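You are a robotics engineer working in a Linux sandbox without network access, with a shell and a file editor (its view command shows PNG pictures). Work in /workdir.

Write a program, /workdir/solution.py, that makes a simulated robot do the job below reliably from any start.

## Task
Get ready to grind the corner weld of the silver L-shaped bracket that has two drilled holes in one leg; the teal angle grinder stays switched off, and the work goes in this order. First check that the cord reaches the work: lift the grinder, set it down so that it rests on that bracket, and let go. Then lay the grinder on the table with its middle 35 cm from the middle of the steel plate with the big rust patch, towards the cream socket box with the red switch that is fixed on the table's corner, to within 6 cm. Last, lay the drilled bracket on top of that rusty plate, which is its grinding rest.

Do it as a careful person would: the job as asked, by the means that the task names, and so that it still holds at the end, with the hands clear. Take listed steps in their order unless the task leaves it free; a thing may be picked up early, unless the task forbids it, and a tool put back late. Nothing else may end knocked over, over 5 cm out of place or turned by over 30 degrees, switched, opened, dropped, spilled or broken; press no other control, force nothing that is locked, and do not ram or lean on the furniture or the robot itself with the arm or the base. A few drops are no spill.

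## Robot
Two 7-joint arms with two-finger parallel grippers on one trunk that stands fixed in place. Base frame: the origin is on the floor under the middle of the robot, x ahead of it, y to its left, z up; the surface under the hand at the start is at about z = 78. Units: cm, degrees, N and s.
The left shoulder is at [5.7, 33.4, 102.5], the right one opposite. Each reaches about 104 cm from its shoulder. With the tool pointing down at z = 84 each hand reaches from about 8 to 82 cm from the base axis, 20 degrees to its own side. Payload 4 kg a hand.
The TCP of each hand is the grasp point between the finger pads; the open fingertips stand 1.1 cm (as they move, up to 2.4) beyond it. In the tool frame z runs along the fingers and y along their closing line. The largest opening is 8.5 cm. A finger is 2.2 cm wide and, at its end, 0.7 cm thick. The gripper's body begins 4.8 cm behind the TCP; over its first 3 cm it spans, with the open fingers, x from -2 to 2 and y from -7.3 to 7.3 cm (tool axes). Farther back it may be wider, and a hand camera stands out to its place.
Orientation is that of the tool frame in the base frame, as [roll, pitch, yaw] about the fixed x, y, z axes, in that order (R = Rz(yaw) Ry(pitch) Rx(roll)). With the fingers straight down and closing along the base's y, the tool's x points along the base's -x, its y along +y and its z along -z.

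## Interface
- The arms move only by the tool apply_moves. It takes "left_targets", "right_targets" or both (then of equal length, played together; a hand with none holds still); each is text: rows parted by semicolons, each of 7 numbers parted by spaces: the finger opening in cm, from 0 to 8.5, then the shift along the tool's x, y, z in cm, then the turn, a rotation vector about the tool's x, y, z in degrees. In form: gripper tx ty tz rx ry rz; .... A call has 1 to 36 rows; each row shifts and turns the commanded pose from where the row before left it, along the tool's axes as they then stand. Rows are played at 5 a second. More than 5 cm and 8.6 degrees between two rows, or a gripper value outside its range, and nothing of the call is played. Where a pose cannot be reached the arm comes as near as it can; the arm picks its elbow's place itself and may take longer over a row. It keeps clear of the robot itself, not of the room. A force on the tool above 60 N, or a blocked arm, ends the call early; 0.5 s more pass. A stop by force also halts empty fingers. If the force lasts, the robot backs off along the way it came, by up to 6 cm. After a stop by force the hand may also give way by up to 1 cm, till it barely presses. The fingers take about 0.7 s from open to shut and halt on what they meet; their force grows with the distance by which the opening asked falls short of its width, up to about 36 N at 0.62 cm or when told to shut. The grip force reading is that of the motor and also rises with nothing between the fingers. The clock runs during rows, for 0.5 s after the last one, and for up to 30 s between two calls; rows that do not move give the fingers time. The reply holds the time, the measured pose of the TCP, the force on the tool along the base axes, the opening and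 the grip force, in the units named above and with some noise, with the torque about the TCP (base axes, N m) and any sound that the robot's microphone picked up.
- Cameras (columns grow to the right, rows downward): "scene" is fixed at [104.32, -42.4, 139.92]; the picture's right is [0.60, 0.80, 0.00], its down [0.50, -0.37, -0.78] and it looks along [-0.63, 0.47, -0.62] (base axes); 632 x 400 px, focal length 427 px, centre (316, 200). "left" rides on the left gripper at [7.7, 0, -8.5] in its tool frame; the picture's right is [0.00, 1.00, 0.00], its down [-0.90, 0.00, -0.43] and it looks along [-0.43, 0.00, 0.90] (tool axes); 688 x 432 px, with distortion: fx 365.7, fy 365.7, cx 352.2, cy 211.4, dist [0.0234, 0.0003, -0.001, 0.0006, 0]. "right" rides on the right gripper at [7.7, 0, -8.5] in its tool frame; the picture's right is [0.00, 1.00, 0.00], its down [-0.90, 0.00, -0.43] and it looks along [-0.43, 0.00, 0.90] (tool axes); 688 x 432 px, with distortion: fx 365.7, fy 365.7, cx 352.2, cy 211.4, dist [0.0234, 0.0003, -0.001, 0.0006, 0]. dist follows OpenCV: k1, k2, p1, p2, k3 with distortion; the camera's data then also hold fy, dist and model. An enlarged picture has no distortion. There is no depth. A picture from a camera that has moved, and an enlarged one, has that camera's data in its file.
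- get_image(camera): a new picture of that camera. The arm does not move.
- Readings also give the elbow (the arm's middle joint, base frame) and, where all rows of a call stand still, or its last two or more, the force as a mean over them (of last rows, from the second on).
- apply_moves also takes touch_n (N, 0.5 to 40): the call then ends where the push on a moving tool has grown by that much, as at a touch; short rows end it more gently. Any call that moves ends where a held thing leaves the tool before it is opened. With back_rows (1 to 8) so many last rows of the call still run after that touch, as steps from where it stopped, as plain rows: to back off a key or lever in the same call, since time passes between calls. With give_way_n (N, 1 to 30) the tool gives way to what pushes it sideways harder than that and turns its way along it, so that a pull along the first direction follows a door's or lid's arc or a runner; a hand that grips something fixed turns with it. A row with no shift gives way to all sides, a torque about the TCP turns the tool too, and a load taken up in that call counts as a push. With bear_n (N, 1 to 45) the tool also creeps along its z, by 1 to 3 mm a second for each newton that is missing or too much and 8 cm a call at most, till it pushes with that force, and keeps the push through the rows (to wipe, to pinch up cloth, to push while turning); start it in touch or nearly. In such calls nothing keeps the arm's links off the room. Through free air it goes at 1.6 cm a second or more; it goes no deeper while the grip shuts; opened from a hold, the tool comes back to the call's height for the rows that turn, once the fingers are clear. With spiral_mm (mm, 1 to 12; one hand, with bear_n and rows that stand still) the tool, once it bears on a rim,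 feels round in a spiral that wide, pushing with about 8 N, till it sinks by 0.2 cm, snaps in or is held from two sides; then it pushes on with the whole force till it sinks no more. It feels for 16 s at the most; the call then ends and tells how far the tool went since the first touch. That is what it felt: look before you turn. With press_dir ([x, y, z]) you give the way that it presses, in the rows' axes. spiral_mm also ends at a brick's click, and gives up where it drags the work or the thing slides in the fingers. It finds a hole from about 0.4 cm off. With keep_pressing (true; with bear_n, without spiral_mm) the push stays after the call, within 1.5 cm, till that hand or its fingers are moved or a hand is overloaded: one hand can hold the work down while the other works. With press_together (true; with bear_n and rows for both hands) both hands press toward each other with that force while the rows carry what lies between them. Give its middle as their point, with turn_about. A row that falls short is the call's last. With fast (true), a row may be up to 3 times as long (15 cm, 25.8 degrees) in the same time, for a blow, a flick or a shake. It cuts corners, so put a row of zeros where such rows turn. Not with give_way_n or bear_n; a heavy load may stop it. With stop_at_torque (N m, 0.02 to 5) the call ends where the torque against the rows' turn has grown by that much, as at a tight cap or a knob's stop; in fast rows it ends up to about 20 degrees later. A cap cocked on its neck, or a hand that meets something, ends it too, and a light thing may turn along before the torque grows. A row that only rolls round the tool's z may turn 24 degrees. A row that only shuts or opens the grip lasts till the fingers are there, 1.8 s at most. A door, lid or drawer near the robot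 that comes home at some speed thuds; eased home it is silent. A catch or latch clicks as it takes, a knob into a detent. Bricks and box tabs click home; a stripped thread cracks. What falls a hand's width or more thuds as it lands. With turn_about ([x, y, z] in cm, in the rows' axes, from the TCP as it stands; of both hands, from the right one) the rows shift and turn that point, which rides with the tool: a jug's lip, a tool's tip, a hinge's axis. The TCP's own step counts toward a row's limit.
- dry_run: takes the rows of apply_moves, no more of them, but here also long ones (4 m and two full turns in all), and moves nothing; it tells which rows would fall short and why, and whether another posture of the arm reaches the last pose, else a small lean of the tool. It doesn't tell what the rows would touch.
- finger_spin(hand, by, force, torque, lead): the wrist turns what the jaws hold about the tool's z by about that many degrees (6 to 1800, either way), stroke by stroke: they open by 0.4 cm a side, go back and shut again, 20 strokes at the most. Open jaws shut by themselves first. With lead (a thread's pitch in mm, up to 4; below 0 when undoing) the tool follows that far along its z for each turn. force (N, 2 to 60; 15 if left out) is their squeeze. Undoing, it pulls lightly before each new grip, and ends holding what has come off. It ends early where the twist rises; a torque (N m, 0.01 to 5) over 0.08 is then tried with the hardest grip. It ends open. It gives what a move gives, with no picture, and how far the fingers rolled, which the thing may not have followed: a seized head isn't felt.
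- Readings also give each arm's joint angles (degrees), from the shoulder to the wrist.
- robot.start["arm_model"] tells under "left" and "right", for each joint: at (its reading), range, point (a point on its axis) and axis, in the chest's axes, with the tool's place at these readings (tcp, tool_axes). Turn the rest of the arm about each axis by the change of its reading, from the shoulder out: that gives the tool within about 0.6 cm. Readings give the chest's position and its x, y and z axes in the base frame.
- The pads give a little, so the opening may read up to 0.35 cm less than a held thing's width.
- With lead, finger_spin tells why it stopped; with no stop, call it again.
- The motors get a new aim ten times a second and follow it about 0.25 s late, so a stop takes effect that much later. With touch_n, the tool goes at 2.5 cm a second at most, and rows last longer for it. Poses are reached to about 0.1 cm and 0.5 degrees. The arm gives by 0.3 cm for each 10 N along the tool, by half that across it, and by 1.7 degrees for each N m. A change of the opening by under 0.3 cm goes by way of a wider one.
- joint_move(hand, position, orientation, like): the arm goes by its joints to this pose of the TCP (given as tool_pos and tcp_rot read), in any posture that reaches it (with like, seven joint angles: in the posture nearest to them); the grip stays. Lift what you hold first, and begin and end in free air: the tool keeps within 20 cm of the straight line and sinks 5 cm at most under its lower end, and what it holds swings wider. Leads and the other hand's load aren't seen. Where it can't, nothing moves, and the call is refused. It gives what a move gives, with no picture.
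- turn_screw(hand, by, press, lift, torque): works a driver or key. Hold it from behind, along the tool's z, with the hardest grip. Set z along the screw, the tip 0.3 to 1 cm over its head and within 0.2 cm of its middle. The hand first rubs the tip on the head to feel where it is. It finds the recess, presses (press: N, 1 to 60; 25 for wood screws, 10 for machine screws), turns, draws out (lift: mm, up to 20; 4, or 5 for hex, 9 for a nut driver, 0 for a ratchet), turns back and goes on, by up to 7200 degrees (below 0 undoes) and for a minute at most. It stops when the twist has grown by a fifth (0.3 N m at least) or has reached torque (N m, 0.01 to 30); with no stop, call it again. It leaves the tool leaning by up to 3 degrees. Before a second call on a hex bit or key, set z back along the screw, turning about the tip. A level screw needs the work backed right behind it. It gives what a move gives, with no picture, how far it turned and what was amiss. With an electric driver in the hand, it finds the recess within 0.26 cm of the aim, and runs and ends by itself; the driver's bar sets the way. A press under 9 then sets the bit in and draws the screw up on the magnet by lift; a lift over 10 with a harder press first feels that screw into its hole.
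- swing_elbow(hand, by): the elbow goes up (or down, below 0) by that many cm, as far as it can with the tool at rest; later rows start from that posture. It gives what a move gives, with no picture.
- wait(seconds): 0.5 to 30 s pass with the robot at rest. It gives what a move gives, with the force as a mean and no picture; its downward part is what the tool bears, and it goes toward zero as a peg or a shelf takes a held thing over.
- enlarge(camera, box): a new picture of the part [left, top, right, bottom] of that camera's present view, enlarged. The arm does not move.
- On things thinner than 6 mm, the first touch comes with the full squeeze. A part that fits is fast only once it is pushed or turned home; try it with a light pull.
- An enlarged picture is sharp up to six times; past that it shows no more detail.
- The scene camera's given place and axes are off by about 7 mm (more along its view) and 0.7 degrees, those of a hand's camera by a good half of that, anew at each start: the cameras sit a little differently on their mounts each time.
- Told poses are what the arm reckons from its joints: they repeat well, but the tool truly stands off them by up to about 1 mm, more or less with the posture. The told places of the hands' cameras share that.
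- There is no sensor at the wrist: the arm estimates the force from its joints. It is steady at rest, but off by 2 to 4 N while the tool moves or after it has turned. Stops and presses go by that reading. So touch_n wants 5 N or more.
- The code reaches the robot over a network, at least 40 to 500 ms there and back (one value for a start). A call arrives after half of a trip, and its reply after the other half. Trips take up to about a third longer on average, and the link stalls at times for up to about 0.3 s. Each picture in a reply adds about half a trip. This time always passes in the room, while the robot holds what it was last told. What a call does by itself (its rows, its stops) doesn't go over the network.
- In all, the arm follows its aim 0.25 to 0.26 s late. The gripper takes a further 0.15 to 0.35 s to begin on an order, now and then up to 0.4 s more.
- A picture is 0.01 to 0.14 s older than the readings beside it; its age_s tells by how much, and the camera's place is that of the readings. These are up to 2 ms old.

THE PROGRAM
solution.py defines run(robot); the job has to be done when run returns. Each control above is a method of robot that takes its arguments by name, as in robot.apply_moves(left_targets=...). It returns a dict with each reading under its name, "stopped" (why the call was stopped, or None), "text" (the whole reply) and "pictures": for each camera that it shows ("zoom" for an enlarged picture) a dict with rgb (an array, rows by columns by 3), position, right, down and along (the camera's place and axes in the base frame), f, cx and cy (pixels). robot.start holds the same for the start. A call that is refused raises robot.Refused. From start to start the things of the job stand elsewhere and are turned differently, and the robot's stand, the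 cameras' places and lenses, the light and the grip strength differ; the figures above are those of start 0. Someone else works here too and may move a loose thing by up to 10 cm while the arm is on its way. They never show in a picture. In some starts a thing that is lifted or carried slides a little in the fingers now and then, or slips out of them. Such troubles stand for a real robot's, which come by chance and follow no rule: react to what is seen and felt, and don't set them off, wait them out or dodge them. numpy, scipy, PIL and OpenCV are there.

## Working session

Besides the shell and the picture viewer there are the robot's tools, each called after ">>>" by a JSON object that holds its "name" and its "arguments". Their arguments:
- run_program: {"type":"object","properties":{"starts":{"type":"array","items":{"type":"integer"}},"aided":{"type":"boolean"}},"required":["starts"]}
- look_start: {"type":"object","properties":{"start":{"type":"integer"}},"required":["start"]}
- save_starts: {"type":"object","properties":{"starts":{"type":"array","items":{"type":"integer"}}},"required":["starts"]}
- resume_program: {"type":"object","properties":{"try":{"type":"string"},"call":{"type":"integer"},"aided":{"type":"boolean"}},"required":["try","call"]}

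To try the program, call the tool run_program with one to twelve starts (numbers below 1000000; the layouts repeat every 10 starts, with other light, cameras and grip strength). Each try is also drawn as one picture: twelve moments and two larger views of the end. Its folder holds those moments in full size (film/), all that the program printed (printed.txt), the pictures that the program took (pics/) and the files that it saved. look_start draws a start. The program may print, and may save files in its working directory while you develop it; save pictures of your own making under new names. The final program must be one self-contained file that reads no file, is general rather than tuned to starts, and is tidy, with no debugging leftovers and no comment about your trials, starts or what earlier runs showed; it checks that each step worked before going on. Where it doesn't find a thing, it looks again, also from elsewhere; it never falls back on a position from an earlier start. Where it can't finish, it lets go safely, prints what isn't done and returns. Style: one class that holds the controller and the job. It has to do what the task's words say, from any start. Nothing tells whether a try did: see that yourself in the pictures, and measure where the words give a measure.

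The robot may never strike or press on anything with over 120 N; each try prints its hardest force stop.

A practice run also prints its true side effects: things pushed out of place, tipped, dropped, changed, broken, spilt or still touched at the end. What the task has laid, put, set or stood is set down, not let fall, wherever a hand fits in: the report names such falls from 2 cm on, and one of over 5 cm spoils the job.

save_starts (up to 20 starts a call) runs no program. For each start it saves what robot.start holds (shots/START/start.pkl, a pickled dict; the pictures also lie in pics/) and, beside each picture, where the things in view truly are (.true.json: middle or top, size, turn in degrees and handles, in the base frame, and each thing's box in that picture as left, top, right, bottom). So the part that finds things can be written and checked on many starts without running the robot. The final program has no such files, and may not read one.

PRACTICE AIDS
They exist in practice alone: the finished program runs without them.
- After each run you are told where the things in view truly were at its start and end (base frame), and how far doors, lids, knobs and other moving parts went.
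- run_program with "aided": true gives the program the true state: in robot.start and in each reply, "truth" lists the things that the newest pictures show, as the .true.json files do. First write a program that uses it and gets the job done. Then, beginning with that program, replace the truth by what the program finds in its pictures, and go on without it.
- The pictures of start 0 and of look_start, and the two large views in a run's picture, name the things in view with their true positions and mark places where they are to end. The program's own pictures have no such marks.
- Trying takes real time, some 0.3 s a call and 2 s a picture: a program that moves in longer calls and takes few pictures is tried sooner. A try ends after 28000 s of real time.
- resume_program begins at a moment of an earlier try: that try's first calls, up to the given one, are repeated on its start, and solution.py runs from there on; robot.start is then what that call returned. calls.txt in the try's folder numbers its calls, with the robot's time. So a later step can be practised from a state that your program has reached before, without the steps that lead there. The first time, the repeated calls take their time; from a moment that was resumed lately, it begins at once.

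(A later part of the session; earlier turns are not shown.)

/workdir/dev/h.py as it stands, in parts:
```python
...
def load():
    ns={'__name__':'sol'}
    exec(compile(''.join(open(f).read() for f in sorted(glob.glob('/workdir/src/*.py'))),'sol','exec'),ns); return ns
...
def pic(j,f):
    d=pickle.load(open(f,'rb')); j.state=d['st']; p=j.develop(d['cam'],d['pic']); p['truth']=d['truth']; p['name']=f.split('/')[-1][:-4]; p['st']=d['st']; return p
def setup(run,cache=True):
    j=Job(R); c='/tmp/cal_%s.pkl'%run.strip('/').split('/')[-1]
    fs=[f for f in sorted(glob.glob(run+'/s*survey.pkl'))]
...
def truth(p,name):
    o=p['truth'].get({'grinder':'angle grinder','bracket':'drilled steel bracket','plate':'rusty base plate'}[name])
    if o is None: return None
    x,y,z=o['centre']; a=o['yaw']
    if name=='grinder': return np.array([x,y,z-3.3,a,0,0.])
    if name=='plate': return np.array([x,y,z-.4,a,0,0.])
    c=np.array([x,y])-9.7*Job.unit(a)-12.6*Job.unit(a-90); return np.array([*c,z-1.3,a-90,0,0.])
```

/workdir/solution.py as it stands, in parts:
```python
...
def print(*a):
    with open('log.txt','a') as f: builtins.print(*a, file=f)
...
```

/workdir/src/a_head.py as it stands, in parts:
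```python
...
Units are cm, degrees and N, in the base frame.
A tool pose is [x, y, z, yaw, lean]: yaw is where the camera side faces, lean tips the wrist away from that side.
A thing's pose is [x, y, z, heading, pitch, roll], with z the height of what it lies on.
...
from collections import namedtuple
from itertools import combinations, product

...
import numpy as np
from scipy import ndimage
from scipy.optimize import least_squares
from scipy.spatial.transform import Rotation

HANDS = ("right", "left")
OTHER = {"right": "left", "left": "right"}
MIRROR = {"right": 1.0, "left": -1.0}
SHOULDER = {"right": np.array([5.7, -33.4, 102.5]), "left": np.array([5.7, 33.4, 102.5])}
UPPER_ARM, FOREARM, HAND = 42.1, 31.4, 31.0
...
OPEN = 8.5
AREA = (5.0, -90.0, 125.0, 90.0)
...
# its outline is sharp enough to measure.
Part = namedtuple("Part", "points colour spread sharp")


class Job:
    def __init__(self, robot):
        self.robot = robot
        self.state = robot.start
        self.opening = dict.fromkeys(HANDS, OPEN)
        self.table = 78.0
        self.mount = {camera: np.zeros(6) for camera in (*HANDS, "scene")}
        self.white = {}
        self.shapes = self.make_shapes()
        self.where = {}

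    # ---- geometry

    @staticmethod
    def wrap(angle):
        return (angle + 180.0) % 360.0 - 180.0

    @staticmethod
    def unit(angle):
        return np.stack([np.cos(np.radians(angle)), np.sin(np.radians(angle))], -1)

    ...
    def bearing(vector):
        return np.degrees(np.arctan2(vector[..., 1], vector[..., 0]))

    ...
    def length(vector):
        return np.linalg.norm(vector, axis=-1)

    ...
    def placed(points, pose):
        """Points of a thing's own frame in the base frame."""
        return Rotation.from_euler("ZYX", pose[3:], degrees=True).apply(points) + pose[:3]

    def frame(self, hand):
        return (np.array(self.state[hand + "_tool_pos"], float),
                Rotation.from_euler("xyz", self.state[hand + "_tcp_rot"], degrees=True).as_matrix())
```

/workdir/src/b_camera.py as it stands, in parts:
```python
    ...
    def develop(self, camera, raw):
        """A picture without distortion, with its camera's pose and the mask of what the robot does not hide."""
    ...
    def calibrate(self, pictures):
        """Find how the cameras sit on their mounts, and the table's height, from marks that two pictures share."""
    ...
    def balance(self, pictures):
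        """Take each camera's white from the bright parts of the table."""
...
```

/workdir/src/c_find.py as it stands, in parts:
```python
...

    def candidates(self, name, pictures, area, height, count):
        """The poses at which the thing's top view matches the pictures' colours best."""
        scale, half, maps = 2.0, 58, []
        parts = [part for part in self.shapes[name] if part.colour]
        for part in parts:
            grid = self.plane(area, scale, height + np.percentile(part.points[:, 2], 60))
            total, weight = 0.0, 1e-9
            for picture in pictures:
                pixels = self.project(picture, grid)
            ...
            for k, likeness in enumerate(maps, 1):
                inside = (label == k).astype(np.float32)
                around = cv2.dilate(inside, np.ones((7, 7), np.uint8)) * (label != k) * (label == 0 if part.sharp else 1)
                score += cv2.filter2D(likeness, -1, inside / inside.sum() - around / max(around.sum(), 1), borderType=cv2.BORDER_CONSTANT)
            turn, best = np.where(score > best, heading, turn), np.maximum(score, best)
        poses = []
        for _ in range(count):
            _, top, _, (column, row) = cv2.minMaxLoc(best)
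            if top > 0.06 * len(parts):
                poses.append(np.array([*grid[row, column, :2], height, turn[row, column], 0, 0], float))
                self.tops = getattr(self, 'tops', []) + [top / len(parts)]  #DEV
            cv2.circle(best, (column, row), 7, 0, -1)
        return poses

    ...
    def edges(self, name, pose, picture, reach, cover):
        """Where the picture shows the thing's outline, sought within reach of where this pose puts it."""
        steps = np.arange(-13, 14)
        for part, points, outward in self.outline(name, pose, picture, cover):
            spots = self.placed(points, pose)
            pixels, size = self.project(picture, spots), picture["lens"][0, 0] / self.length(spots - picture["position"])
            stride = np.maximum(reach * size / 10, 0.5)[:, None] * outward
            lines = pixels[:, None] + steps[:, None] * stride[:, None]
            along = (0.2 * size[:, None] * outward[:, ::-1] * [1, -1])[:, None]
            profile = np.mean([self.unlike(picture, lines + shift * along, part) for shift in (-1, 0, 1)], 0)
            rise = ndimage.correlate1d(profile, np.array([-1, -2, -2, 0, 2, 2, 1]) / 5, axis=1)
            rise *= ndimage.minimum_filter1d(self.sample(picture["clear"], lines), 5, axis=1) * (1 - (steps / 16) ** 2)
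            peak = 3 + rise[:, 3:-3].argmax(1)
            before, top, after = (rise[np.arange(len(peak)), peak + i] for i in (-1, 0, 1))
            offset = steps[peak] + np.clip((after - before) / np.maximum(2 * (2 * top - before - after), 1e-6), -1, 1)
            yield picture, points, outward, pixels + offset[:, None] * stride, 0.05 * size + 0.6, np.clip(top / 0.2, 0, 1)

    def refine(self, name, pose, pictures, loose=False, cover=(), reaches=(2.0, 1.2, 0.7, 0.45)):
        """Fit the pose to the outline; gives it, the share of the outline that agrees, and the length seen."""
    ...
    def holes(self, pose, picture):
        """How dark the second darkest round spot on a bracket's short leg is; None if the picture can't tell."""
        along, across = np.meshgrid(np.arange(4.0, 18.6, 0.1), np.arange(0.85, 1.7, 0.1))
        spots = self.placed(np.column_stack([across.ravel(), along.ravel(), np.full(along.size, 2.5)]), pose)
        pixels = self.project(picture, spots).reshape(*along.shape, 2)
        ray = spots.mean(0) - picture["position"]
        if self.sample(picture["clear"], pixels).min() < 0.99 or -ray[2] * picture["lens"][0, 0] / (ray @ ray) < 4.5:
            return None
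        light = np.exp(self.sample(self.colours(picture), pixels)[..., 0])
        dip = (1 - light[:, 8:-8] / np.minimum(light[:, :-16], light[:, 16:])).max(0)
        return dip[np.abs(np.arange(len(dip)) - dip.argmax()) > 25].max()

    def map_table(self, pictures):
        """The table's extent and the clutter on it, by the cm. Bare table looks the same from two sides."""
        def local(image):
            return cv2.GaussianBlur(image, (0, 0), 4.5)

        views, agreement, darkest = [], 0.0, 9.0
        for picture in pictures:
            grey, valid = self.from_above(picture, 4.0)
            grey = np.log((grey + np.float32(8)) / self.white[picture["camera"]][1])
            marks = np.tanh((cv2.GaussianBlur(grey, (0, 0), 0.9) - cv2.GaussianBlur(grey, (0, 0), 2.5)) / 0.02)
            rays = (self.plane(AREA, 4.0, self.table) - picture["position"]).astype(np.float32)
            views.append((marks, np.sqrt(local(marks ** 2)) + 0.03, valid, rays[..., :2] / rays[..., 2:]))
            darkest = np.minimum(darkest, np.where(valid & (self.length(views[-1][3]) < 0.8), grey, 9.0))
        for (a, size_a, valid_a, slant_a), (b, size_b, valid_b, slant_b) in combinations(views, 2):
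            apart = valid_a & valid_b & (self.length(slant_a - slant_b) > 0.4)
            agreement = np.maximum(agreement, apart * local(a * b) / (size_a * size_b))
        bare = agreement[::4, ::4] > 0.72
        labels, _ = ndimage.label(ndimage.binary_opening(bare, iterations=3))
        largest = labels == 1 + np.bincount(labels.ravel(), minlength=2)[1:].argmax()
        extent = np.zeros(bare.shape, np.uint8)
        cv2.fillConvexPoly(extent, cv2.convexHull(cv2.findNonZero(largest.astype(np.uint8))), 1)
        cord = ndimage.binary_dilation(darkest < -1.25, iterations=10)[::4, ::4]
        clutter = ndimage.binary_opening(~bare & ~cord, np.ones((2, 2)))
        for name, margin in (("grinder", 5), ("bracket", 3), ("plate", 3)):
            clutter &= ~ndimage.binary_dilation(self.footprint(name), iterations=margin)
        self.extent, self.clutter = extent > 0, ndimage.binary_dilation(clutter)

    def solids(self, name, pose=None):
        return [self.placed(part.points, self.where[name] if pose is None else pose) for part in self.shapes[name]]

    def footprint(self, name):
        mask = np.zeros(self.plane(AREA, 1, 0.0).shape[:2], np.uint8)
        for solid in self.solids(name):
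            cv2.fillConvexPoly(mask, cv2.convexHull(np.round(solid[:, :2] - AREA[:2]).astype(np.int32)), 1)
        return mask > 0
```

View /tmp/a.png

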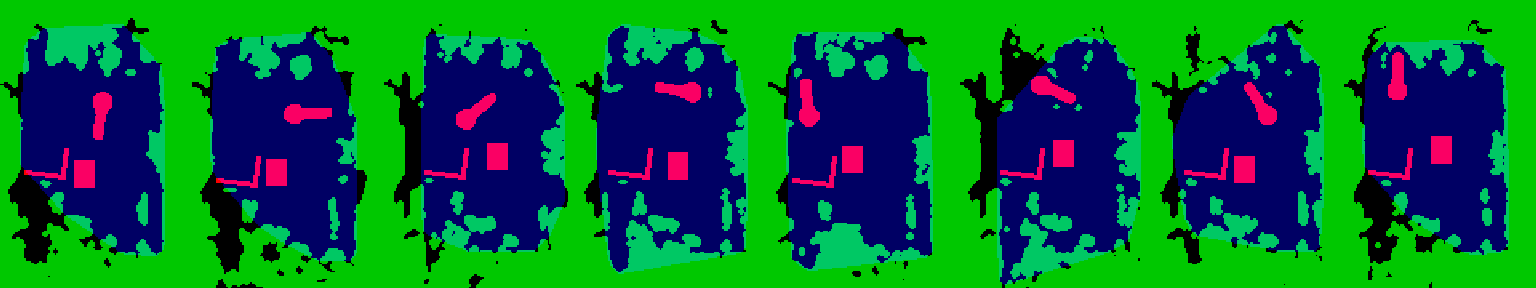

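```bash
cd /workdir && python3 - <<'E'
s=open('src/c_find.py').read()
s=s.replace('''        largest = labels == 1 + np.bincount(labels.ravel(), minlength=2)[1:].argmax()
''','''        wide = (labels > 0) & (np.bincount(labels.ravel())[labels] > 250)
        if not wide.any():
            raise RuntimeError("the table top was not found")
''').replace("largest.astype","wide.astype")
s=s.replace('''    def solids(self, name, pose=None):
        return [self.placed(part.points, self.where[name] if pose is None else pose) for part in self.shapes[name]]

    def footprint(self, name):''','''    def solids(self, name, pose):
        return [self.placed(part.points, pose) for part in self.shapes[name]]

    def footprint(self, name, pose):''').replace("for solid in self.solids(name):","for solid in self.solids(name, pose):").replace("self.footprint(name), it","self.footprint(name, self.where[name]), it")
s=s.replace("0.05 * size + 0.6, np.clip",'0.002 * picture["lens"][0, 0] + 0.45, np.clip')
s+='''    def look(self, *cameras):
        return [self.develop(camera, self.robot.get_image(camera=camera)["pictures"][camera]) for camera in cameras or self.mount]

    def find(self, name, pictures, within=None):
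        """Update where a thing is, seeking it within so many cm of its last place, or everywhere."""
        def merit(fit):
            return (fit[1] - 0.4) * np.sqrt(fit[2])

        higher = [n for n in STACK[STACK.index(name) + 1:] if n in self.where]
        cover = [solid for n in higher for solid in self.solids(n, self.where[n])]
        area, fits = AREA, []
        if within:
            last = self.where[name]
            area, fits = (*(last[:2] - within - 25), *(last[:2] + within + 25)), [self.refine(name, last, pictures, True, cover)]
        if not fits or fits[0][1] < 0.8 or fits[0][2] < 50:
            for guess in self.candidates(name, pictures, area, self.table, 2 if within else 4):
                if self.length(guess[:2] - last[:2]) < within if within else name != "bracket" or self.drilled(guess, pictures):
                    fits.append(self.refine(name, guess, pictures, True, cover))
        pose, share, seen = max(fits, key=merit, default=(None, 0.0, 0.0))
        self.dev_found(name, fits, pose, pictures)  #DEV
        if share < 0.6 or seen < 25:
            return False
        self.where[name] = pose
        return True

    def drilled(self, guess, pictures):
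        pose = self.refine("bracket", guess, pictures)[0]
        return max(self.holes(pose, picture) for picture in pictures) > 0.16

    def locate(self, name, pictures):
        """Find a thing in these pictures, else with both arms out of the way, else all over the table."""
        if self.find(name, pictures, 22):
            return
        for hand in HANDS:
            self.park(hand)
        if not (self.find(name, self.look(), 22) or self.find(name, self.sweep(0.0)) or self.find(name, self.sweep(1.0))):
            raise RuntimeError("the %s was not found again" % name)

    def sweep(self, variant):
        """Pictures of the whole table from both hands; each variant looks from other places."""
        pictures = []
        for hand in sorted(HANDS, key=self.parked):
            for view in VIEWS:
                self.travel(hand, self.sided(hand, view + variant * np.array([3, 6, -5, -15, 3, 0])))
                pictures += self.look(hand)
            self.park(hand)
        return pictures + self.look()

    def survey(self):
        pictures = [self.develop(camera, raw) for camera, raw in self.robot.start["pictures"].items() if camera in HANDS]
        for variant in (0.0, 1.0, -0.8):
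            pictures = pictures[-6:] + self.sweep(variant)
            self.calibrate(pictures)
            self.balance(pictures)
            missing = [name for name in STACK[::-1] if not self.find(name, pictures)]
            boxes = self.candidates("box", pictures, AREA, self.table, 1, least=0.24)
            if boxes and not missing:
                break
        else:
            raise RuntimeError("not found: the " + ", the ".join(missing or ["socket box"]))
        self.box = boxes[0][:2]
        self.map_table(pictures)
        for guess in self.candidates("bracket", pictures, AREA, self.table, 4):
            if self.length(guess[:2] - self.where["bracket"][:2]) > 5 and self.refine("bracket", guess, pictures)[1] > 0.6:
                self.clutter |= self.footprint("bracket", guess)
        self.dev_survey()  #DEV

'''
s=s.replace("area, height, count):","area, height, count, least=0.06):").replace("top > 0.06 * len","top > least * len")
s=s.replace("; None if the picture can't tell","; 0 if the picture can't tell").replace("            return None\n        light","            return 0.0\n        light")
open('src/c_find.py','w').write(s)

s=open('src/a_head.py').read()
s=s.replace("A tool pose is [x, y, z, yaw, lean]:","A tool pose is [x, y, z, yaw, lean, roll]:")
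s=s.replace("import combinations, product","import combinations, groupby, product").replace("from scipy import ndimage","from scipy import ndimage, sparse").replace("from scipy.spatial.tr","from scipy.sparse.csgraph import dijkstra\nfrom scipy.spatial.tr")
s=s.replace('''"points colour spread sharp")
''','''"points colour spread sharp")

# Tool poses of the right hand, z above the table; the left hand's are their mirror images. An idle hand watches from LOOKOUT.
VIEWS = np.array([[37, -30, 39, 150, 15, 0], [55, -20, 38, 90, 32, 0], [65, -26, 36, 10, 35, 0],
                  [68, -47, 38, -20, 50, 0], [46, -48, 38, 10, 25, 0]], float)
LOOKOUT = np.array([40, -47, 36, 62, 58, 0], float)

# A way to hold a thing: the tool's pose in the thing's frame, the width between the pads, the opening to come with,
# and whether it serves to lift, and to slide along the table. Only the flange grip, where the disc's rim bears on the
# gripper, keeps the grinder level in the air. All grips stay clear of its switch.
Grip = namedtuple("Grip", "pose width opening lifts slides")
GRIPS = {"grinder": [Grip((7.6, 0, 3.4, 0, 36, 0), 7.6, OPEN, True, True)]
         + [Grip((-3.0, 0, 3.3, turn, lean, 0), 6.0, OPEN, False, True) for turn, lean in ((0, 32), (180, 0), (180, 20))],
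         "bracket": [Grip((8.0, 1.25, 2.75 + lean / 200, turn, lean, 0), 2.5, 6.0, True, False)
                     for turn in (0, 180) for lean in (0, 20, 38)]}
STACK = ("plate", "bracket", "grinder")
WEIGHT = {"grinder": 18.0, "bracket": 5.0}
# Circles (x, y, radius) that cover a thing and the open fingers beside it.
SPINE = {"grinder": [(-14, 0, 2), (-9, 0, 3.5), (-3, 0, 5.5), (2, 0, 4), (7.6, 0, 6), (12, 0, 5)],
         "bracket": [(1.2, 18, 2), (1.2, 12, 2), (1.2, 6, 2), (1.2, 1.2, 2), (8, 1.2, 4.5), (15, 1.2, 2), (22, 1.2, 3)]}
LOW_CARRY, HIGH_CARRY, FREE_HEIGHT = 2.4, 4.4, 24.0
''')
open('src/a_head.py','w').write(s)
E
cat > src/d_move.py <<'E'
    # ---- moving the arms

    @staticmethod
    def axes(pose):
        return Rotation.from_euler("ZXY", [pose[3], pose[5], -pose[4]], degrees=True).as_matrix() * [1, -1, -1]

    @staticmethod
    def pose_of(place, axes):
        yaw, roll, pitch = Rotation.from_matrix(axes * [1, -1, -1]).as_euler("ZXY", degrees=True)
        return np.array([*place, yaw, -pitch, roll])

    def pose(self, hand):
        return self.pose_of(*self.frame(hand))

    def sided(self, hand, pose):
        return self.raised(pose * [1, MIRROR[hand], 1, MIRROR[hand], 1, 1], self.table)

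    @staticmethod
    def raised(pose, by, lean=0.0):
        return np.add(pose, [0, 0, by, 0, lean, 0])

    def backed(self, pose, by):
        return pose - by * np.array([*self.axes(pose)[:, 2], 0, 0, 0])

    def tool_at(self, pose, hold):
        """The tool's pose where it has this hold on a thing at this pose."""
        turn = Rotation.from_euler("ZYX", pose[3:], degrees=True).as_matrix()
        return self.pose_of(pose[:3] + turn @ hold[:3], turn @ self.axes(hold))

    def hold_on(self, pose, hand):
        """The tool's pose in the frame of a thing at this pose."""
        turn, (place, axes) = Rotation.from_euler("ZYX", pose[3:], degrees=True).as_matrix(), self.frame(hand)
        return self.pose_of(turn.T @ (place - pose[:3]), turn.T @ axes)

    def wrist(self, hand, poses):
        """The wrist from the shoulder: its level offset and its height."""
        lean = np.radians(poses[..., 4])
        out = poses[..., :2] - HAND * np.sin(lean)[..., None] * self.unit(poses[..., 3]) - SHOULDER[hand][:2]
        return out, poses[..., 2] + HAND * np.cos(lean) - SHOULDER[hand][2]

    def strain(self, hand, poses, load=0.0):
        """How near tool poses are to the arm's limits of reach, joint range, shoulder torque and room; 1 is the limit."""
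        out, up = self.wrist(hand, poses)
        radius, twist, lean = self.length(out), self.wrap(poses[..., 3] - self.bearing(out)), np.radians(poses[..., 4])
        span = np.hypot(radius, up)
        slope = np.arctan2(up, radius) - np.arccos(np.clip((span ** 2 + FOREARM ** 2 - UPPER_ARM ** 2) / (2 * span * FOREARM), -1, 1))
        bend = np.degrees(np.arccos(np.cos(slope) * np.sin(lean) * np.cos(np.radians(twist)) - np.sin(slope) * np.cos(lean)))
        tip = poses[..., :2] - SHOULDER[hand][:2]
        torque = (19.4 * (radius - FOREARM * np.cos(slope)) + 18.6 * radius + 10.7 * self.length(tip)
                  + load * self.length(tip - 4.8 * self.unit(poses[..., 3]))) / 100
        idle = self.sided(OTHER[hand], LOOKOUT)[:2] - SHOULDER[hand][:2]
        room = np.minimum(self.length(tip - idle), self.length(out - idle))
        return np.max([(span - 66) / 5.5, (32 - span) / 7, (bend - 100) / 14, 0.6 * (25 - bend) / 25, (abs(twist) - 145) / 22,
                       (torque - 30.5) / 3.2, (26 - room) / 8, (18 - out[..., 0]) / 8, 0 * span], 0)

    def above(self, hand, pose):
        """A pose in free air over this one, drawn in as far as the reach needs."""
        high = np.array([*pose[:2], max(pose[2], self.table + FREE_HEIGHT), *pose[3:5], 0])
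        out, up = self.wrist(hand, high)
        high[:2] -= out * max(0.0, 1 - np.sqrt(max(68 ** 2 - up ** 2, 0)) / self.length(out))
        return high

    def rows(self, hand, path, step, turn):
        place, axes = self.frame(hand)
        rows = []
        for pose in path:
            shift = pose[:3] - place
            spin = Rotation.from_matrix(axes.T @ self.axes(pose)).as_rotvec(degrees=True)
            count = int(max(self.length(shift) / step, self.length(spin) / turn)) + 1
            for _ in range(count):
                rows.append([self.opening[hand], *(axes.T @ shift / count), *(spin / count)])
                axes = axes @ Rotation.from_rotvec(spin / count, degrees=True).as_matrix()
            place = pose[:3]
        return rows

    @staticmethod
    def targets(hand, rows):
        return {hand + "_targets": "; ".join(" ".join("%.4f" % value for value in row) for row in rows)}

    def reachable(self, hand, path):
        path = path[:-1:len(path) // 28 + 1] + path[-1:]
        return "short" not in self.robot.dry_run(**self.targets(hand, self.rows(hand, path, 100, 90)))["text"]

    def play(self, hand, rows, **options):
        for first in range(0, len(rows), 36):
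            self.state = self.robot.apply_moves(**self.targets(hand, rows[first:first + 36]), **options)
            if self.state["stopped"]:
                return False
        return True

    def move(self, hand, path, step=2.5, turn=6.0, **options):
        """Go through the poses on straight lines; tells whether the tool got there unhindered."""
        done = self.play(hand, self.rows(hand, path, step, turn), **options)
        return done and self.length(self.pose(hand)[:3] - path[-1][:3]) < 1.5

    def fingers(self, hand, opening):
        self.opening[hand] = opening
        self.play(hand, [[opening, 0, 0, 0, 0, 0, 0]] * 3)

    def travel(self, hand, pose):
        """Take the empty hand through free air to a pose, elbow up."""
        if self.pose(hand)[2] < self.table + FREE_HEIGHT - 2:
            self.move(hand, [self.above(hand, self.pose(hand))])
        azimuth = self.bearing(self.wrist(hand, pose)[0])
        like = [MIRROR[hand] * float(azimuth), 40, 0, 75, 0, 70, MIRROR[hand] * float(self.wrap(pose[3] - azimuth))]
        for stations in ([pose], [self.sided(hand, VIEWS[-1]), pose]):
            try:
                for station in stations:
                    orientation = Rotation.from_matrix(self.axes(station)).as_euler("xyz", degrees=True)
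                    self.state = self.robot.joint_move(hand=hand, position=station[:3].tolist(), orientation=orientation.tolist(), like=like)
            except self.robot.Refused:
                continue
            if self.length(self.pose(hand)[:3] - pose[:3]) < 2:
                return True
        return False

    def parked(self, hand):
        return self.length(self.pose(hand)[:3] - self.sided(hand, LOOKOUT)[:3]) < 2

    def park(self, hand):
        if not self.parked(hand):
            self.travel(hand, self.sided(hand, LOOKOUT))

E
cat > src/e_plan.py <<'E'
    # ---- planning

    def carried(self, places, x, y):
        """Where a point of a thing is when the thing is at these places (x, y, heading)."""
        return places[..., :2] + x * self.unit(places[..., 2]) + y * self.unit(places[..., 2] + 90)

    def crowding(self, name, places, margin=2.0):
        """By how many cm a thing at these places comes too near to others, and by how many it overhangs the table."""
        others = np.any([self.footprint(n, self.where[n]) for n in STACK if n != name], 0)
        room = ndimage.distance_transform_edt(~(self.clutter & self.extent | others))
        outside = ndimage.distance_transform_edt(~ndimage.binary_erosion(self.extent, iterations=3))
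        if name != "grinder":
            outside += np.maximum(10 - ndimage.distance_transform_edt(~self.footprint("grinder", self.where["grinder"])), 0)
        crowded, overhang = 0.0, 0.0
        for x, y, radius in SPINE[name]:
            cells = np.moveaxis(self.carried(places, x, y) - AREA[:2], -1, 0)[::-1]
            crowded += np.maximum(radius + margin - ndimage.map_coordinates(room, cells, order=1, mode="nearest"), 0)
            overhang += ndimage.map_coordinates(outside, cells, order=1, mode="nearest")
        return crowded, overhang

    def effort(self, name, places, hand, grip, aloft):
        """The strain of holding a thing at these places, and that of also coming to it or leaving it there."""
        x, y, z, turn, lean, _ = grip.pose
        tools = np.zeros((*places.shape[:-1], 6)) + [0, 0, self.table + z + aloft * LOW_CARRY, turn, lean, 0]
        tools[..., :2] = self.carried(places, x, y)
        tools[..., 3] += places[..., 2]
        holding = self.strain(hand, tools, WEIGHT[name] * aloft)
        tools[..., :2] -= 8 * np.sin(np.radians(lean)) * self.unit(tools[..., 3])
        tools[..., 2] += 8 * np.cos(np.radians(lean))
        return holding, np.maximum(holding, self.strain(hand, tools))

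    def plan(self, name, goals, shunned):
        """The first leg of the cheapest way to bring a thing to one of the goals, by carrying, sliding and changing grips.

        Gives the hand, the grip and the stretches, each as (aloft, places). shunned holds added costs of (hand, grip).
        """
        def price(strain, limit=1.0):
            return np.where(strain > limit, np.inf, np.maximum(strain - 0.3, 0) ** 2)

        def link(source, sink, cost):
            usable = np.isfinite(cost)
            edges.append((source[usable], sink[usable], cost[usable].astype(np.float32)))

        start, pitch, edges = self.where[name], np.array([3.0, 3.0, 15.0]), []
        corner = np.array([start[0] % 3 + 12, start[1] % 3 - 75, start[3]])
        grid = corner + pitch * np.moveaxis(np.indices((33, 50, 24)), 0, -1)
        first = tuple(np.round((start[[0, 1, 3]] - corner) / pitch).astype(int))
        modes = [(hand, grip, aloft) for hand in HANDS for grip in GRIPS[name] for aloft in (True, False)
                 if (grip.lifts if aloft else grip.slides)]
        nodes = np.arange((len(modes) + 1) * grid[..., 0].size, dtype=np.int32).reshape(-1, *grid.shape[:3])
        crowded, overhang = self.crowding(name, grid)
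        overhang[[0, -1]] = overhang[:, [0, -1]] = np.inf
        landing = 6 * crowded + 10 * overhang
        for m, (hand, grip, aloft) in enumerate(modes):
            holding, reaching = self.effort(name, grid, hand, grip, aloft)
            toll = 8 * price(holding) + (1 + 0.08 * crowded + 2 * overhang if aloft else 2.5 + landing)
            for hop in filter(any, product((-1, 0, 1), repeat=3)):
                sideways = np.abs(self.unit(grid[..., 2] + 90) @ hop[:2] + hop[2]) * (0 if grip.lifts else 3)
                onward = [np.roll(layer, np.negative(hop), (0, 1, 2)) for layer in (nodes[m], toll)]
                link(nodes[m], onward[0], self.length(hop) * (toll + onward[1]) / 2 + sideways)
            taking = 40 * price(reaching, 0.9)
            taking[first] = 40 * price(reaching[first], 1.05) if aloft or start[2] < self.table + 1.8 else np.inf
            link(nodes[-1], nodes[m], 30 + taking + shunned.get((hand, grip), 0))
            link(nodes[m], nodes[-1], 1 + 10 * price(reaching) + landing)
            if grip.lifts and not aloft:
                link(nodes[m], nodes[m - 1], 3 + 0 * crowded)
                link(nodes[m - 1], nodes[m], 3 + landing)
        source, sink, cost = map(np.concatenate, zip(*edges))
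        graph = sparse.csr_matrix((cost, (source, sink)), shape=(nodes.size, nodes.size))
        spent, before = dijkstra(graph, indices=nodes[-1][first], return_predecessors=True)

        ends = []
        for goal, extra in goals:
            place = goal[[0, 1, 3]]
            cells = tuple((((place - corner) // pitch).astype(int) + list(product((0, 1), repeat=3))).T % np.c_[list(grid.shape[:3])])
            for m, (hand, grip, aloft) in enumerate(modes):
                if aloft or goal[2] < self.table + 0.3:
                    node = min(nodes[m][cells], key=lambda n: spent[n])
                    ends.append((spent[node] + extra + 40 * price(self.effort(name, place, hand, grip, aloft)[1]), node, place))
        total, node, place = min(ends, key=lambda end: end[0])
        if not np.isfinite(total):
            raise RuntimeError("the arms can't bring the %s there" % name)

        way = []
        while before[node] >= 0:
            m, *cell = np.unravel_index(node, nodes.shape)
            way.insert(0, (m, grid[tuple(cell)]))
            node = before[node]
        way.append((way[-1][0], place))
        self.dev_plan(name, total, way, modes)  #DEV
        stretches = []
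        for m, steps in groupby(way, key=lambda step: step[0]):
            if m == len(modes):
                break
            stretches.append((modes[m][2], self.smoothed(np.array([place for _, place in steps]))))
        return *modes[way[0][0]][:2], [stretch for stretch in stretches if len(stretch[1]) > 1]

    @staticmethod
    def smoothed(places):
        places[:, 2] = np.unwrap(places[:, 2], period=360)
        for _ in range(3):
            places[1:-1] = (places[:-2] + 2 * places[1:-1] + places[2:]) / 4
        return places

E
cat > src/f_job.py <<'E'
    # ---- handling

    def lying(self, place, height=0.0):
        return np.array([place[0], place[1], self.table + height, place[2], 0.0, 0.0])

    def apart(self, name, one, two):
        """How far any point of a thing is from itself between two poses."""
        return max(self.length(a - b).max() for a, b in zip(self.solids(name, one), self.solids(name, two)))

    def grasp_pose(self, name, grip):
        """Where to take the thing; a tilt or height too small to be real is left out."""
        pose = self.where[name]
        tool = self.tool_at(pose, np.array(grip.pose))
        if abs(pose[4]) < 3 and abs(pose[5]) < 5:
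            tool[3:] = np.add(grip.pose[3:], [pose[3], 0, 0])
            if tool[2] < self.table + grip.pose[2] + 0.5:
                tool[2] = self.table + grip.pose[2]
        return tool

    def holds(self, hand, grip):
        return abs(self.state[hand + "_gripper_width"] - grip.width) < 0.55

    def reach_for(self, name, hand, grip):
        """Bring the open hand just over the thing; tells whether the thing is still where the plan has it."""
        planned = self.where[name]
        self.park(OTHER[hand])
        if not self.travel(hand, self.above(hand, self.backed(self.grasp_pose(name, grip), 12))):
            return False
        pictures = self.look()
        self.locate(name, pictures)
        if self.apart(name, planned, self.where[name]) > 2.5 or self.parked(hand):
            return False
        self.opening[hand] = grip.opening
        self.move(hand, [self.backed(self.grasp_pose(name, grip), 12)])
        seen = self.where[name]
        pose, share, _ = self.refine(name, seen, self.look(hand), reaches=(1.0, 0.6, 0.4))
        self.dev_found(name, [(pose, share, _)], pose, [])  #DEV
        if share < 0.55 or self.apart(name, seen, pose) > 1.2:
            self.move(hand, [self.above(hand, self.pose(hand))])
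            self.locate(name, self.look())
            return False
        self.where[name] = pose
        return True

    def grasp(self, name, hand, grip):
        """Close on the thing from just over it; tells whether it sits in the hand as meant."""
        target, expected = self.grasp_pose(name, grip), self.where[name]
        self.move(hand, [self.backed(target, 9)], 1.0)
        self.move(hand, [target], 0.4, touch_n=8)
        if self.length(self.pose(hand)[:3] - target[:3]) > 0.8:
            return False
        if self.find(name, self.look(OTHER[hand], "scene"), 15) and self.apart(name, expected, self.where[name]) > 2:
            return False
        self.where[name] = expected
        self.fingers(hand, 0.0)
        return self.holds(hand, grip)

    def slide(self, name, hand, grip, places):
        """Draw the thing along the table, where the arm reaches too far to bear its weight."""
        here = self.raised(self.pose(hand), 0.25 * grip.lifts)
        hold = self.hold_on(self.where[name], hand)
        path = [self.tool_at(self.lying(place), hold) for place in places[1:]]
        for pose in path:
            pose[[2, 4, 5]] = here[[2, 4, 5]]
        done = self.move(hand, path, 0.8, 3.0, touch_n=32) and self.holds(hand, grip)
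        self.follow(name, hand, hold)
        return done

    def follow(self, name, hand, hold):
        """Note where the thing is if the hand still has this hold on it."""
        place, axes = self.frame(hand)
        turn = axes @ self.axes(hold).T
        self.where[name] = np.array([*(place - turn @ hold[:3]), *Rotation.from_matrix(turn).as_euler("ZYX", degrees=True)])

    def carry(self, name, hand, grip, places, landmark):
        """Lift the thing, carry it low over the table and set it down, watching its seat in the hand and the landmark."""
        droop = 3.0 if name == "grinder" else 0.0
        meant = hold = self.raised(grip.pose, 0, -droop)
        crowded = self.crowding(name, places, 1.0)[0] > 0
        high = ndimage.binary_dilation(crowded)
        poses = [self.lying(place, HIGH_CARRY if up else LOW_CARRY) for place, up in zip(places, high)]
        last_bare = np.maximum.accumulate(np.where(crowded, 0, np.arange(len(places))))
        done, at, mark = self.move(hand, [self.raised(self.pose(hand), 1.4, -0.7 * droop)], 0.3), -1, self.where[landmark]
        for stop in sorted({0, last_bare[-1], len(places) - 1}):
            path = [self.tool_at(pose, hold) for pose in poses[at + 1:stop + 1]]
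            done, at = done and self.move(hand, path, 1.5 if stop else 0.5, 4.0) and self.holds(hand, grip), stop
            self.follow(name, hand, hold)
            if not done:
                break
            pictures, expected = self.look(OTHER[hand], "scene", *[hand] * (name == "bracket")), self.where[name]
            if self.find(name, pictures, 6) and self.apart(name, expected, self.where[name]) > 0.7:
                hold = self.hold_on(self.where[name], hand)
            slid = self.length(hold[:3] - meant[:3]) > 2 or np.abs(self.wrap(hold[3:] - meant[3:])).max() > 10
            moved = self.find(landmark, pictures, 15) and self.length(self.where[landmark][:2] - mark[:2]) > 1.5
            self.dev('hold', hold - meant, slid, moved)  #DEV
            if moved or slid and stop < len(places) - 1:
                done = False
                if last_bare[stop] < stop:
                    self.move(hand, [self.tool_at(pose, hold) for pose in poses[last_bare[stop]:stop][::-1]], 1.5, 4.0)
                break
        if done:
            done = self.move(hand, [self.raised(self.tool_at(poses[-1], hold), 0, 0.4 * droop)], 0.5, 2.0)
        if self.state[hand + "_gripper_width"] > 0.7 * grip.width:
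            here = self.pose(hand)
            self.move(hand, [self.raised(here, self.table + grip.pose[2] - 0.8 - here[2])], 0.25, touch_n=5 + 0.7 * WEIGHT[name])
        self.follow(name, hand, hold)
        return done and self.holds(hand, grip)

    def let_go(self, name, hand, grip):
        """Give the thing's weight over to what it lies on, open and withdraw."""
        for _ in range(16):
            if self.opening[hand] > 0 or self.pose(hand)[2] < self.table + grip.pose[2] - 0.4:
                break
            self.state = self.robot.wait(seconds=0.5)
            if self.state[hand + "_contact_force"][2] > -5:
                break
            self.move(hand, [self.raised(self.pose(hand), -0.25)])
        self.fingers(hand, grip.opening)
        clear = self.backed(self.pose(hand), 11)
        self.move(hand, [clear], 1.2)
        self.opening[hand] = OPEN
        self.move(hand, [self.above(hand, clear)])

    def bring(self, name, landmark, goals, achieved):
        """Move a thing, leg by leg, until the pictures show that it has got there."""
        shunned = {}
        for _ in range(14):
            if achieved():
                return
            hand, grip, stretches = self.plan(name, goals(), shunned)
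            before, mark, done = self.where[name], self.where[landmark], False
            if self.reach_for(name, hand, grip):
                path = [self.tool_at(self.lying(place, aloft * HIGH_CARRY), np.array(grip.pose))
                        for aloft, places in stretches for place in places]
                self.dev('reachable', self.reachable(hand, path))  #DEV
                try:
                    done = self.grasp(name, hand, grip) and all(
                        self.carry(name, hand, grip, places, landmark) if aloft else self.slide(name, hand, grip, places)
                        for aloft, places in stretches)
                finally:
                    self.let_go(name, hand, grip)
                pictures = self.look()
                self.locate(name, pictures)
                for other in STACK[::-1]:
                    if other != name:
                        (self.locate if other == landmark else lambda *args: self.find(*args, 15))(other, pictures)
            if not done and self.apart(name, before, self.where[name]) < 2.5:
                shunned[hand, grip] = 2 * shunned.get((hand, grip), 0) + 10
        if not achieved():
            raise RuntimeError("the %s did not get to its place" % name)

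    # ---- the job

    def across_bracket(self):
        """The grinder bridges the bracket's corner, its flange on one leg and its tail on the other."""
        goals = []
        for flange, tail in (((12.15, 1.25, 0), (1.25, 14.25, 0)), ((1.25, 12.15, 0), (14.25, 1.25, 0))):
            front, back = self.placed(np.array([flange, tail]), self.where["bracket"])[:, :2]
            heading = self.bearing(front - back)
            goals.append((self.lying([*(front - 7.3 * self.unit(heading)), heading], 2.5), 0.0))
        return goals

    def grinder_rests(self):
        pose = self.where["grinder"]
        ends = self.placed(np.array([[-9.0, 0, 0], [7.5, 0, 0]]), pose)[:, 2] - self.table
        return ends.min() > 1.5 and any(self.apart("grinder", pose, goal) < 5 for goal, _ in self.across_bracket())

    def spot(self):
        plate = self.where["plate"][:2]
        return plate + 35.0 * self.unit(self.bearing(self.box - plate))

    def at_spot(self):
        places = np.array([[*self.spot(), heading] for heading in range(0, 360, 10)], float)
        crowded, overhang = self.crowding("grinder", places)
        return [(self.lying(place), extra) for place, extra in zip(places, 6 * crowded + 10 * overhang)]

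    def grinder_laid(self, tolerance=2.5):
        middle = self.placed(np.array([0.0, 0, 3.3]), self.where["grinder"])
        return self.length(middle[:2] - self.spot()) < tolerance and middle[2] < self.table + 4.3

    def on_plate(self):
        """Corner on corner, both legs lie on the plate and the bracket's weight falls well between them."""
        plate = self.where["plate"]
        places = np.array([[*plate[:2], plate[3] + turn] for turn in (0, 90, 180, 270)])
        places[:, :2] = [self.carried(place, *corner) for place, corner in zip(places, [(-8.0, -6.0), (-6.4, -8.4)] * 2)]
        clutter = ndimage.binary_dilation(self.clutter | self.footprint("grinder", self.where["grinder"]), iterations=3)
        poses = [self.lying(place, 0.8) for place in places]
        return [(pose, extra + 5 * (clutter & self.footprint("bracket", pose)).sum()) for pose, extra in zip(poses, (0, 8, 0, 8))]

    def bracket_laid(self):
        pose = self.where["bracket"]
        ends = self.placed(np.array([[0.0, 0, 0], [25, 0, 0], [0, 19, 0]]), pose)[:, 2] - self.table
        return ends.min() > 0.25 and any(self.apart("bracket", pose, goal) < 1.6 for goal, _ in self.on_plate())

    def run(self):
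        steps = ["rest the grinder on the drilled bracket", "lay the grinder 35 cm from the plate", "lay the bracket on the plate"]
        try:
            self.survey()
            self.bring("grinder", "bracket", self.across_bracket, self.grinder_rests)
            self.state = self.robot.wait(seconds=2.0)
            del steps[0]
            for _ in range(4):
                self.bring("grinder", "plate", self.at_spot, self.grinder_laid)
                self.bring("bracket", "plate", self.on_plate, lambda: self.bracket_laid() or not self.grinder_laid(4.0))
                for hand in HANDS:
                    self.park(hand)
                pictures = self.look()
                for name in STACK[::-1]:
                    self.locate(name, pictures)
                if self.grinder_laid(4.0) and self.bracket_laid():
                    print("The job is done.")
                    return
            raise RuntimeError("things did not stay where they were laid")
        except (RuntimeError, self.robot.Refused) as trouble:
            if len(steps) == 2:
                steps = [step for step, done in zip(steps, (self.grinder_laid(4.0), self.bracket_laid())) if not done]
            print("Stopped: %s. Not done: %s." % (trouble, "; ".join(steps) or "the last check"))

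E
cat > src/g_dev.py <<'E'
    def dev(self, *a):  #DEV
        with open('log.txt', 'a') as f: print(*[np.round(v, 2).tolist() if isinstance(v, (np.ndarray, float)) else v for v in a], file=f)  #DEV
    def dev_found(self, name, fits, pose, pictures):  #DEV
        T = getattr(self.robot, 'true_pose', lambda n: None)(name)  #DEV
        e = None if T is None or pose is None else np.r_[(pose - T)[:3], (pose[3] - T[3] + 90) % 180 - 90]  #DEV
        self.dev('  find', name, pose, ' '.join('%.2f/%d' % f[1:] for f in fits), *([] if e is None else ['err', e]))  #DEV
    def dev_survey(self):  #DEV
        import pickle; pickle.dump({k: getattr(self, k) for k in 'mount table white where box clutter extent'.split()}, open('cal.pkl', 'wb'))  #DEV
        self.dev('survey', self.table, self.box, self.spot(), np.median(abs(self.residual[0])), self.residual[1])  #DEV
    def dev_plan(self, name, total, way, modes):  #DEV
        self.dev('PLAN', name, float(total), *['|' if m == len(modes) else '%s%d%s>%s' % (modes[m][0][0], GRIPS[name].index(modes[m][1]), 'sA'[modes[m][2]], np.round(list(g)[-1][1]).astype(int).tolist()) for m, g in groupby(way, key=lambda s: s[0])])  #DEV
class Spy:  #DEV
    def __init__(self, robot):  #DEV
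        self.r, self.start, self.Refused, self.truth, self.st, self.n = robot, robot.start, robot.Refused, {}, robot.start, 0  #DEV
    def true_pose(self, name):  #DEV
        o = self.truth.get({'grinder': 'angle grinder', 'bracket': 'drilled steel bracket', 'plate': 'rusty base plate'}[name])  #DEV
        if o is None: return None  #DEV
        (x, y, z), a = o['centre'], o['yaw']  #DEV
        if name == 'bracket': return np.array([*(np.array([x, y]) - 9.65 * Job.unit(a) - 12.55 * Job.unit(a - 90)), z - 1.3, a - 90, 0, 0.])  #DEV
        return np.array([x, y, z - (3.3 if name == 'grinder' else .4), a, 0, 0.])  #DEV
    def __getattr__(self, call):  #DEV
        def f(**kw):  #DEV
            import pickle  #DEV
            self.n += 1  #DEV
            try: r = getattr(self.r, call)(**kw)  #DEV
            except self.Refused as e: Job.dev(None, 'REFUSED', call, str(e)[:200]); raise  #DEV
            self.truth.update({o['name']: o for o in r.get('truth') or []})  #DEV
            if call == 'get_image':  #DEV
                c = kw['camera']; p = dict(r['pictures'][c]); p['rgb'] = cv2.imencode('.jpg', p['rgb'], [1, 97, cv2.IMWRITE_JPEG_SAMPLING_FACTOR, cv2.IMWRITE_JPEG_SAMPLING_FACTOR_444])[1]  #DEV
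                pickle.dump(dict(pic=p, cam=c, truth=dict(self.truth), st={k: v for k, v in self.st.items() if k not in ('pictures', 'truth')}), open('p%03d_%s.pkl' % (self.n, c[0]), 'wb'))  #DEV
            elif call == 'dry_run':  #DEV
                if 'short' in r['text']: Job.dev(None, 'DRY', r['text'][:300])  #DEV
            else:  #DEV
                self.st = r; h = self.h = kw.get('hand') or ('left' if 'left_targets' in kw else 'right' if 'right_targets' in kw else self.h)  #DEV
                Job.dev(None, '#%d' % self.n, r['time'], call[0], h[0], *r[h + '_tool_pos'], *r[h + '_tcp_rot'][:0:-1], 'F', *np.round(r[h + '_contact_force']).astype(int), 'w', r[h + '_gripper_width'], round(r[h + '_grasp_force']), 'J', *np.round(r[h + '_joint angles']).astype(int), 'STOP ' + r['stopped'][:40] if r['stopped'] else '', 'HEARD %s' % r['heard'] if r.get('heard') else '')  #DEV
            return r  #DEV
        return f  #DEV

def run(robot):
    robot = Spy(robot)  #DEV
    Job(robot).run()
E
cat > build.sh <<'E'
#!/bin/bash
# ./build.sh [final]
cd /workdir
if [ "$1" = final ]; then cat src/*.py | grep -v '#DEV' > solution.py; else cat src/*.py > solution.py; fi
python3 -c "import ast;ast.parse(open('solution.py').read())" && wc -l solution.py
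E
chmod +x build.sh; ./build.sh
python3 - <<'E'
s=open('/workdir/dev/h.py').read()
s=s.replace("d=pickle.load(open(f,'rb')); j.state","d=pickle.load(open(f,'rb'))\n    if d['pic']['rgb'].ndim<3: d['pic']['rgb']=cv2.imdecode(d['pic']['rgb'],1)\n    j.state")
s+='''def resume(run):
    j=Job(R); j.__dict__.update(pickle.load(open(run+'/cal.pkl','rb'))); return j
Job.dev=lambda self,*a: print(*[np.round(v,2).tolist() if isinstance(v,(np.ndarray,float)) else v for v in a])
'''
open('/workdir/dev/h.py','w').write(s)
E
cat > /tmp/t7.py <<'E'
import sys; sys.path.insert(0,'/workdir/dev')
from h import *
import resource
for run in sorted(glob.glob('runs/015*')):
    j,ps=setup(run); j.sweep=lambda v:ps; j.calibrate=lambda p:None; j.robot.start={'pictures':{}}; j.dev_survey=lambda:None; j.dev_found=lambda *a:None
    t=time.time(); j.survey(); print(run,j.where['grinder'],j.spot()-j.where['plate'][:2],'%.1f'%(time.time()-t)); t=time.time()
    pickle.dump({k: getattr(j, k) for k in 'mount table white where box clutter extent'.split()}, open(run+'/cal.pkl', 'wb'))
    for name,goals in (('grinder',j.across_bracket),('grinder',j.at_spot),('bracket',j.on_plate)):
        end=[]; j.dev_plan=lambda n,t,way,m:(Job.dev_plan(j,n,t,way,m),end.append(way[-1][1]))
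        G=goals(); j.plan(name,G,{}); j.where[name]=j.lying(end[0],G[0][0][2]-j.table)
print(time.time()-t, resource.getrusage(0).ru_maxrss/1e3)
E
python3 /tmp/t7.py
```

```text
937 solution.py
runs/015_start10 [ 67.01 -15.79  77.92 277.84   0.17   0.1 ] [ 15.27 -31.49] 11.1
PLAN grinder 77.62 r0s>[58, -16, 278] r0A>[39, 13, -34]
PLAN grinder 82.07 r0A>[60, -14, -19] r0s>[73, -13, 330]
PLAN bracket 40.5 r4A>[51, 26, 270]
runs/015_start11 [ 79.66 -20.03  77.93 176.88   0.3   -0.46] [ 16.27 -30.99] 12.3
PLAN grinder 140.87 r3s>[44, -8, 297] | l0A>[39, 18, -34]
PLAN grinder 115.58 l0A>[45, -3, -19] | r0A>[60, -15, -19] r0s>[73, -14, 330]
PLAN bracket 40.55 l3A>[51, 25, 270]
runs/015_start12 [ 64.25 -23.21  77.87 140.62   0.08  -0.4 ] [ 14.25 -31.97] 14.4
PLAN grinder 111.27 r0s>[58, -23, 471] r0A>[46, -5, 351] | l0A>[49, 13, -33]
PLAN grinder 120.14 l0A>[49, -5, -18] l0s>[64, -17, -18] | r1s>[90, -25, 0]
PLAN bracket 42.97 r5A>[69, 15, 270]
runs/015_start15 [ 65.3  -34.72  78.     8.65   0.06  -0.73] [ 14.13 -32.02] 12.3
PLAN grinder 89.83 r0s>[65, -35, 9] r0A>[44, -5, 339] | l0A>[44, 13, -33]
PLAN grinder 99.74 l0A>[47, -5, -18] | r0A>[62, -17, -3] r0s>[82, -19, 0]
PLAN bracket 41.08 l3A>[62, 21, 270]
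runs/015_start18 [ 28.67 -29.32  77.96  83.73   0.15   0.36] [ 17.69 -30.2 ] 10.4
PLAN grinder 123.29 r3s>[29, -11, 84] | l0A>[38, 19, 136]
PLAN grinder 123.86 l0A>[38, 4, 466] | r0A>[62, -20, 421] r0s>[75, -21, 50]
PLAN bracket 41.57 l3A>[52, 17, 270]
runs/015_start19 [ 65.11 -33.22  77.99 204.32  -0.1    0.47] [ 16.92 -30.64] 11.8
PLAN grinder 141.03 r3s>[44, -6, 279] | l0A>[49, 13, -33]
PLAN grinder 168.78 l0A>[49, -2, 312] | r0A>[64, -35, -18] r0s>[82, -32, 27] | r1s>[86, -25, 50]
PLAN bracket 40.58 r4A>[63, 13, 270]
runs/015_start3 [ 70.38 -28.08  77.88  56.45   0.08  -0.22] [ 15.97 -31.14] 12.3
PLAN grinder 93.7 r0s>[61, -28, 56] r0A>[43, -4, 341] | l0A>[44, 13, -33]
PLAN grinder 97.0 l0A>[47, -5, -18] | r0A>[62, -17, -18] r0s>[78, -16, 330]
PLAN bracket 40.32 r4A>[56, 23, 270]
runs/015_start6 [ 37.65 -45.92  77.86  90.62   0.22  -0.38] [ 15.02 -31.61] 11.1
PLAN grinder 68.24 r0A>[38, 13, 136]
PLAN grinder 85.94 r0A>[62, -26, 421] r0s>[80, -28, 50]
PLAN bracket 41.41 r4A>[59, 11, 270]
3.0990798473358154 335.856
```

```bash
cd /workdir && python3 - <<'E'
s=open('src/c_find.py').read()
s=s.replace('''        labels, _ = ndimage.label(ndimage.binary_opening(bare, iterations=3))
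        wide = (labels > 0) & (np.bincount(labels.ravel())[labels] > 250)
''','''        wide = patches(ndimage.binary_opening(bare, iterations=3), 250)
''').replace('''        views, agreement, darkest =''','''        def patches(mask, least):
            labels, _ = ndimage.label(mask)
            return mask & (np.bincount(labels.ravel())[labels] >= least)

        views, agreement, darkest =''').replace("ndimage.binary_dilation(clutter)\n","ndimage.binary_dilation(patches(clutter, 14))\n")
open('src/c_find.py','w').write(s)
E
./build.sh
```

```text
940 solution.py
```

>>> {"name": "run_program", "arguments": {"starts": [6,11], "aided": true}}

```text
start 6: the program ran to its end; ended at 446 s after 210 calls; force stops 0; side effects: none; picture: runs/016_start6/film.png
truly, at the start (base frame, cm): angle grinder middle [37.8, -45.8, 81.3], turned 91.0 degrees; drilled steel bracket middle [33.5, 10.0, 79.3], turned -83.0 degrees; work table top [60.0, 5.0, 78.0], turned -90.0 degrees; rusty base plate middle [64.8, 3.4, 78.4], turned -90.0 degrees; coarse grinding disc middle [37.6, -34.5, 86.3], turned 91.0 degrees; grinder switch middle [41.1, -43.6, 81.0], slid to -0.0 (shut 0.0, open 1.0); fine grinding disc middle [50.0, -55.0, 78.9], turned -90.0 degrees; steel bracket middle [50.7, 39.1, 79.3], turned -83.0 degrees; fibre sanding disc middle [73.2, -53.2, 78.2], turned -60.0 degrees
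truly, at the end (base frame, cm): angle grinder middle [79.5, -28.8, 81.3], turned -35.0 degrees; drilled steel bracket middle [68.4, -0.9, 80.0], turned 0.0 degrees; work table top [60.0, 5.0, 78.0], turned -90.0 degrees; rusty base plate middle [64.8, 3.4, 78.4], turned -90.0 degrees; steel bracket middle [50.7, 39.1, 79.3], turned -83.0 degrees; fine grinding disc middle [50.0, -55.0, 78.9], turned -90.0 degrees; weld spatter middle [38.0, 35.9, 78.1], turned -130.0 degrees; steel bracket middle [52.0, 63.9, 79.3], turned -70.0 degrees
truly, parts that move: grinder switch slides from 0 (shut) to 10 (open) mm: -0 at the start, -0 to -0 on the way, -0 at the end
The job is done.

start 11: the program ran to its end; ended at 370 s after 184 calls; force stops 0; side effects: none; picture: runs/016_start11/film.png
truly, at the start (base frame, cm): angle grinder middle [79.5, -20.0, 81.3], turned 177.0 degrees; drilled steel bracket middle [33.5, 15.0, 79.3], turned -83.0 degrees; work table top [60.0, 10.0, 78.0], turned -90.0 degrees; rusty base plate middle [57.1, 17.4, 78.4], turned -90.0 degrees; weld spatter middle [38.0, 40.9, 78.1], turned -130.0 degrees; coarse grinding disc middle [68.1, -19.4, 86.3], turned 177.0 degrees; steel bracket middle [50.7, 44.1, 79.3], turned -83.0 degrees; fine grinding disc middle [50.0, -50.0, 78.9], turned -90.0 degrees
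truly, at the end (base frame, cm): angle grinder middle [72.8, -14.1, 81.3], turned -27.0 degrees; drilled steel bracket middle [61.1, 12.9, 79.9], turned 1.0 degrees; work table top [60.0, 10.0, 78.0], turned -90.0 degrees; rusty base plate middle [57.1, 17.4, 78.4], turned -90.0 degrees; steel bracket middle [50.7, 44.1, 79.3], turned -83.0 degrees; fine grinding disc middle [50.0, -50.0, 78.9], turned -90.0 degrees; weld spatter middle [38.0, 40.9, 78.1], turned -130.0 degrees; steel bracket middle [52.0, 68.9, 79.3], turned -70.0 degrees
truly, parts that move: grinder switch slides from 0 (shut) to 10 (open) mm: -0 at the start, -0 to -0 on the way, -0 at the end; socket switch turns from -10 (shut) to 10 (open) degrees: 10 at the start, 10 to 10 on the way, 10 at the end
The job is done.
```

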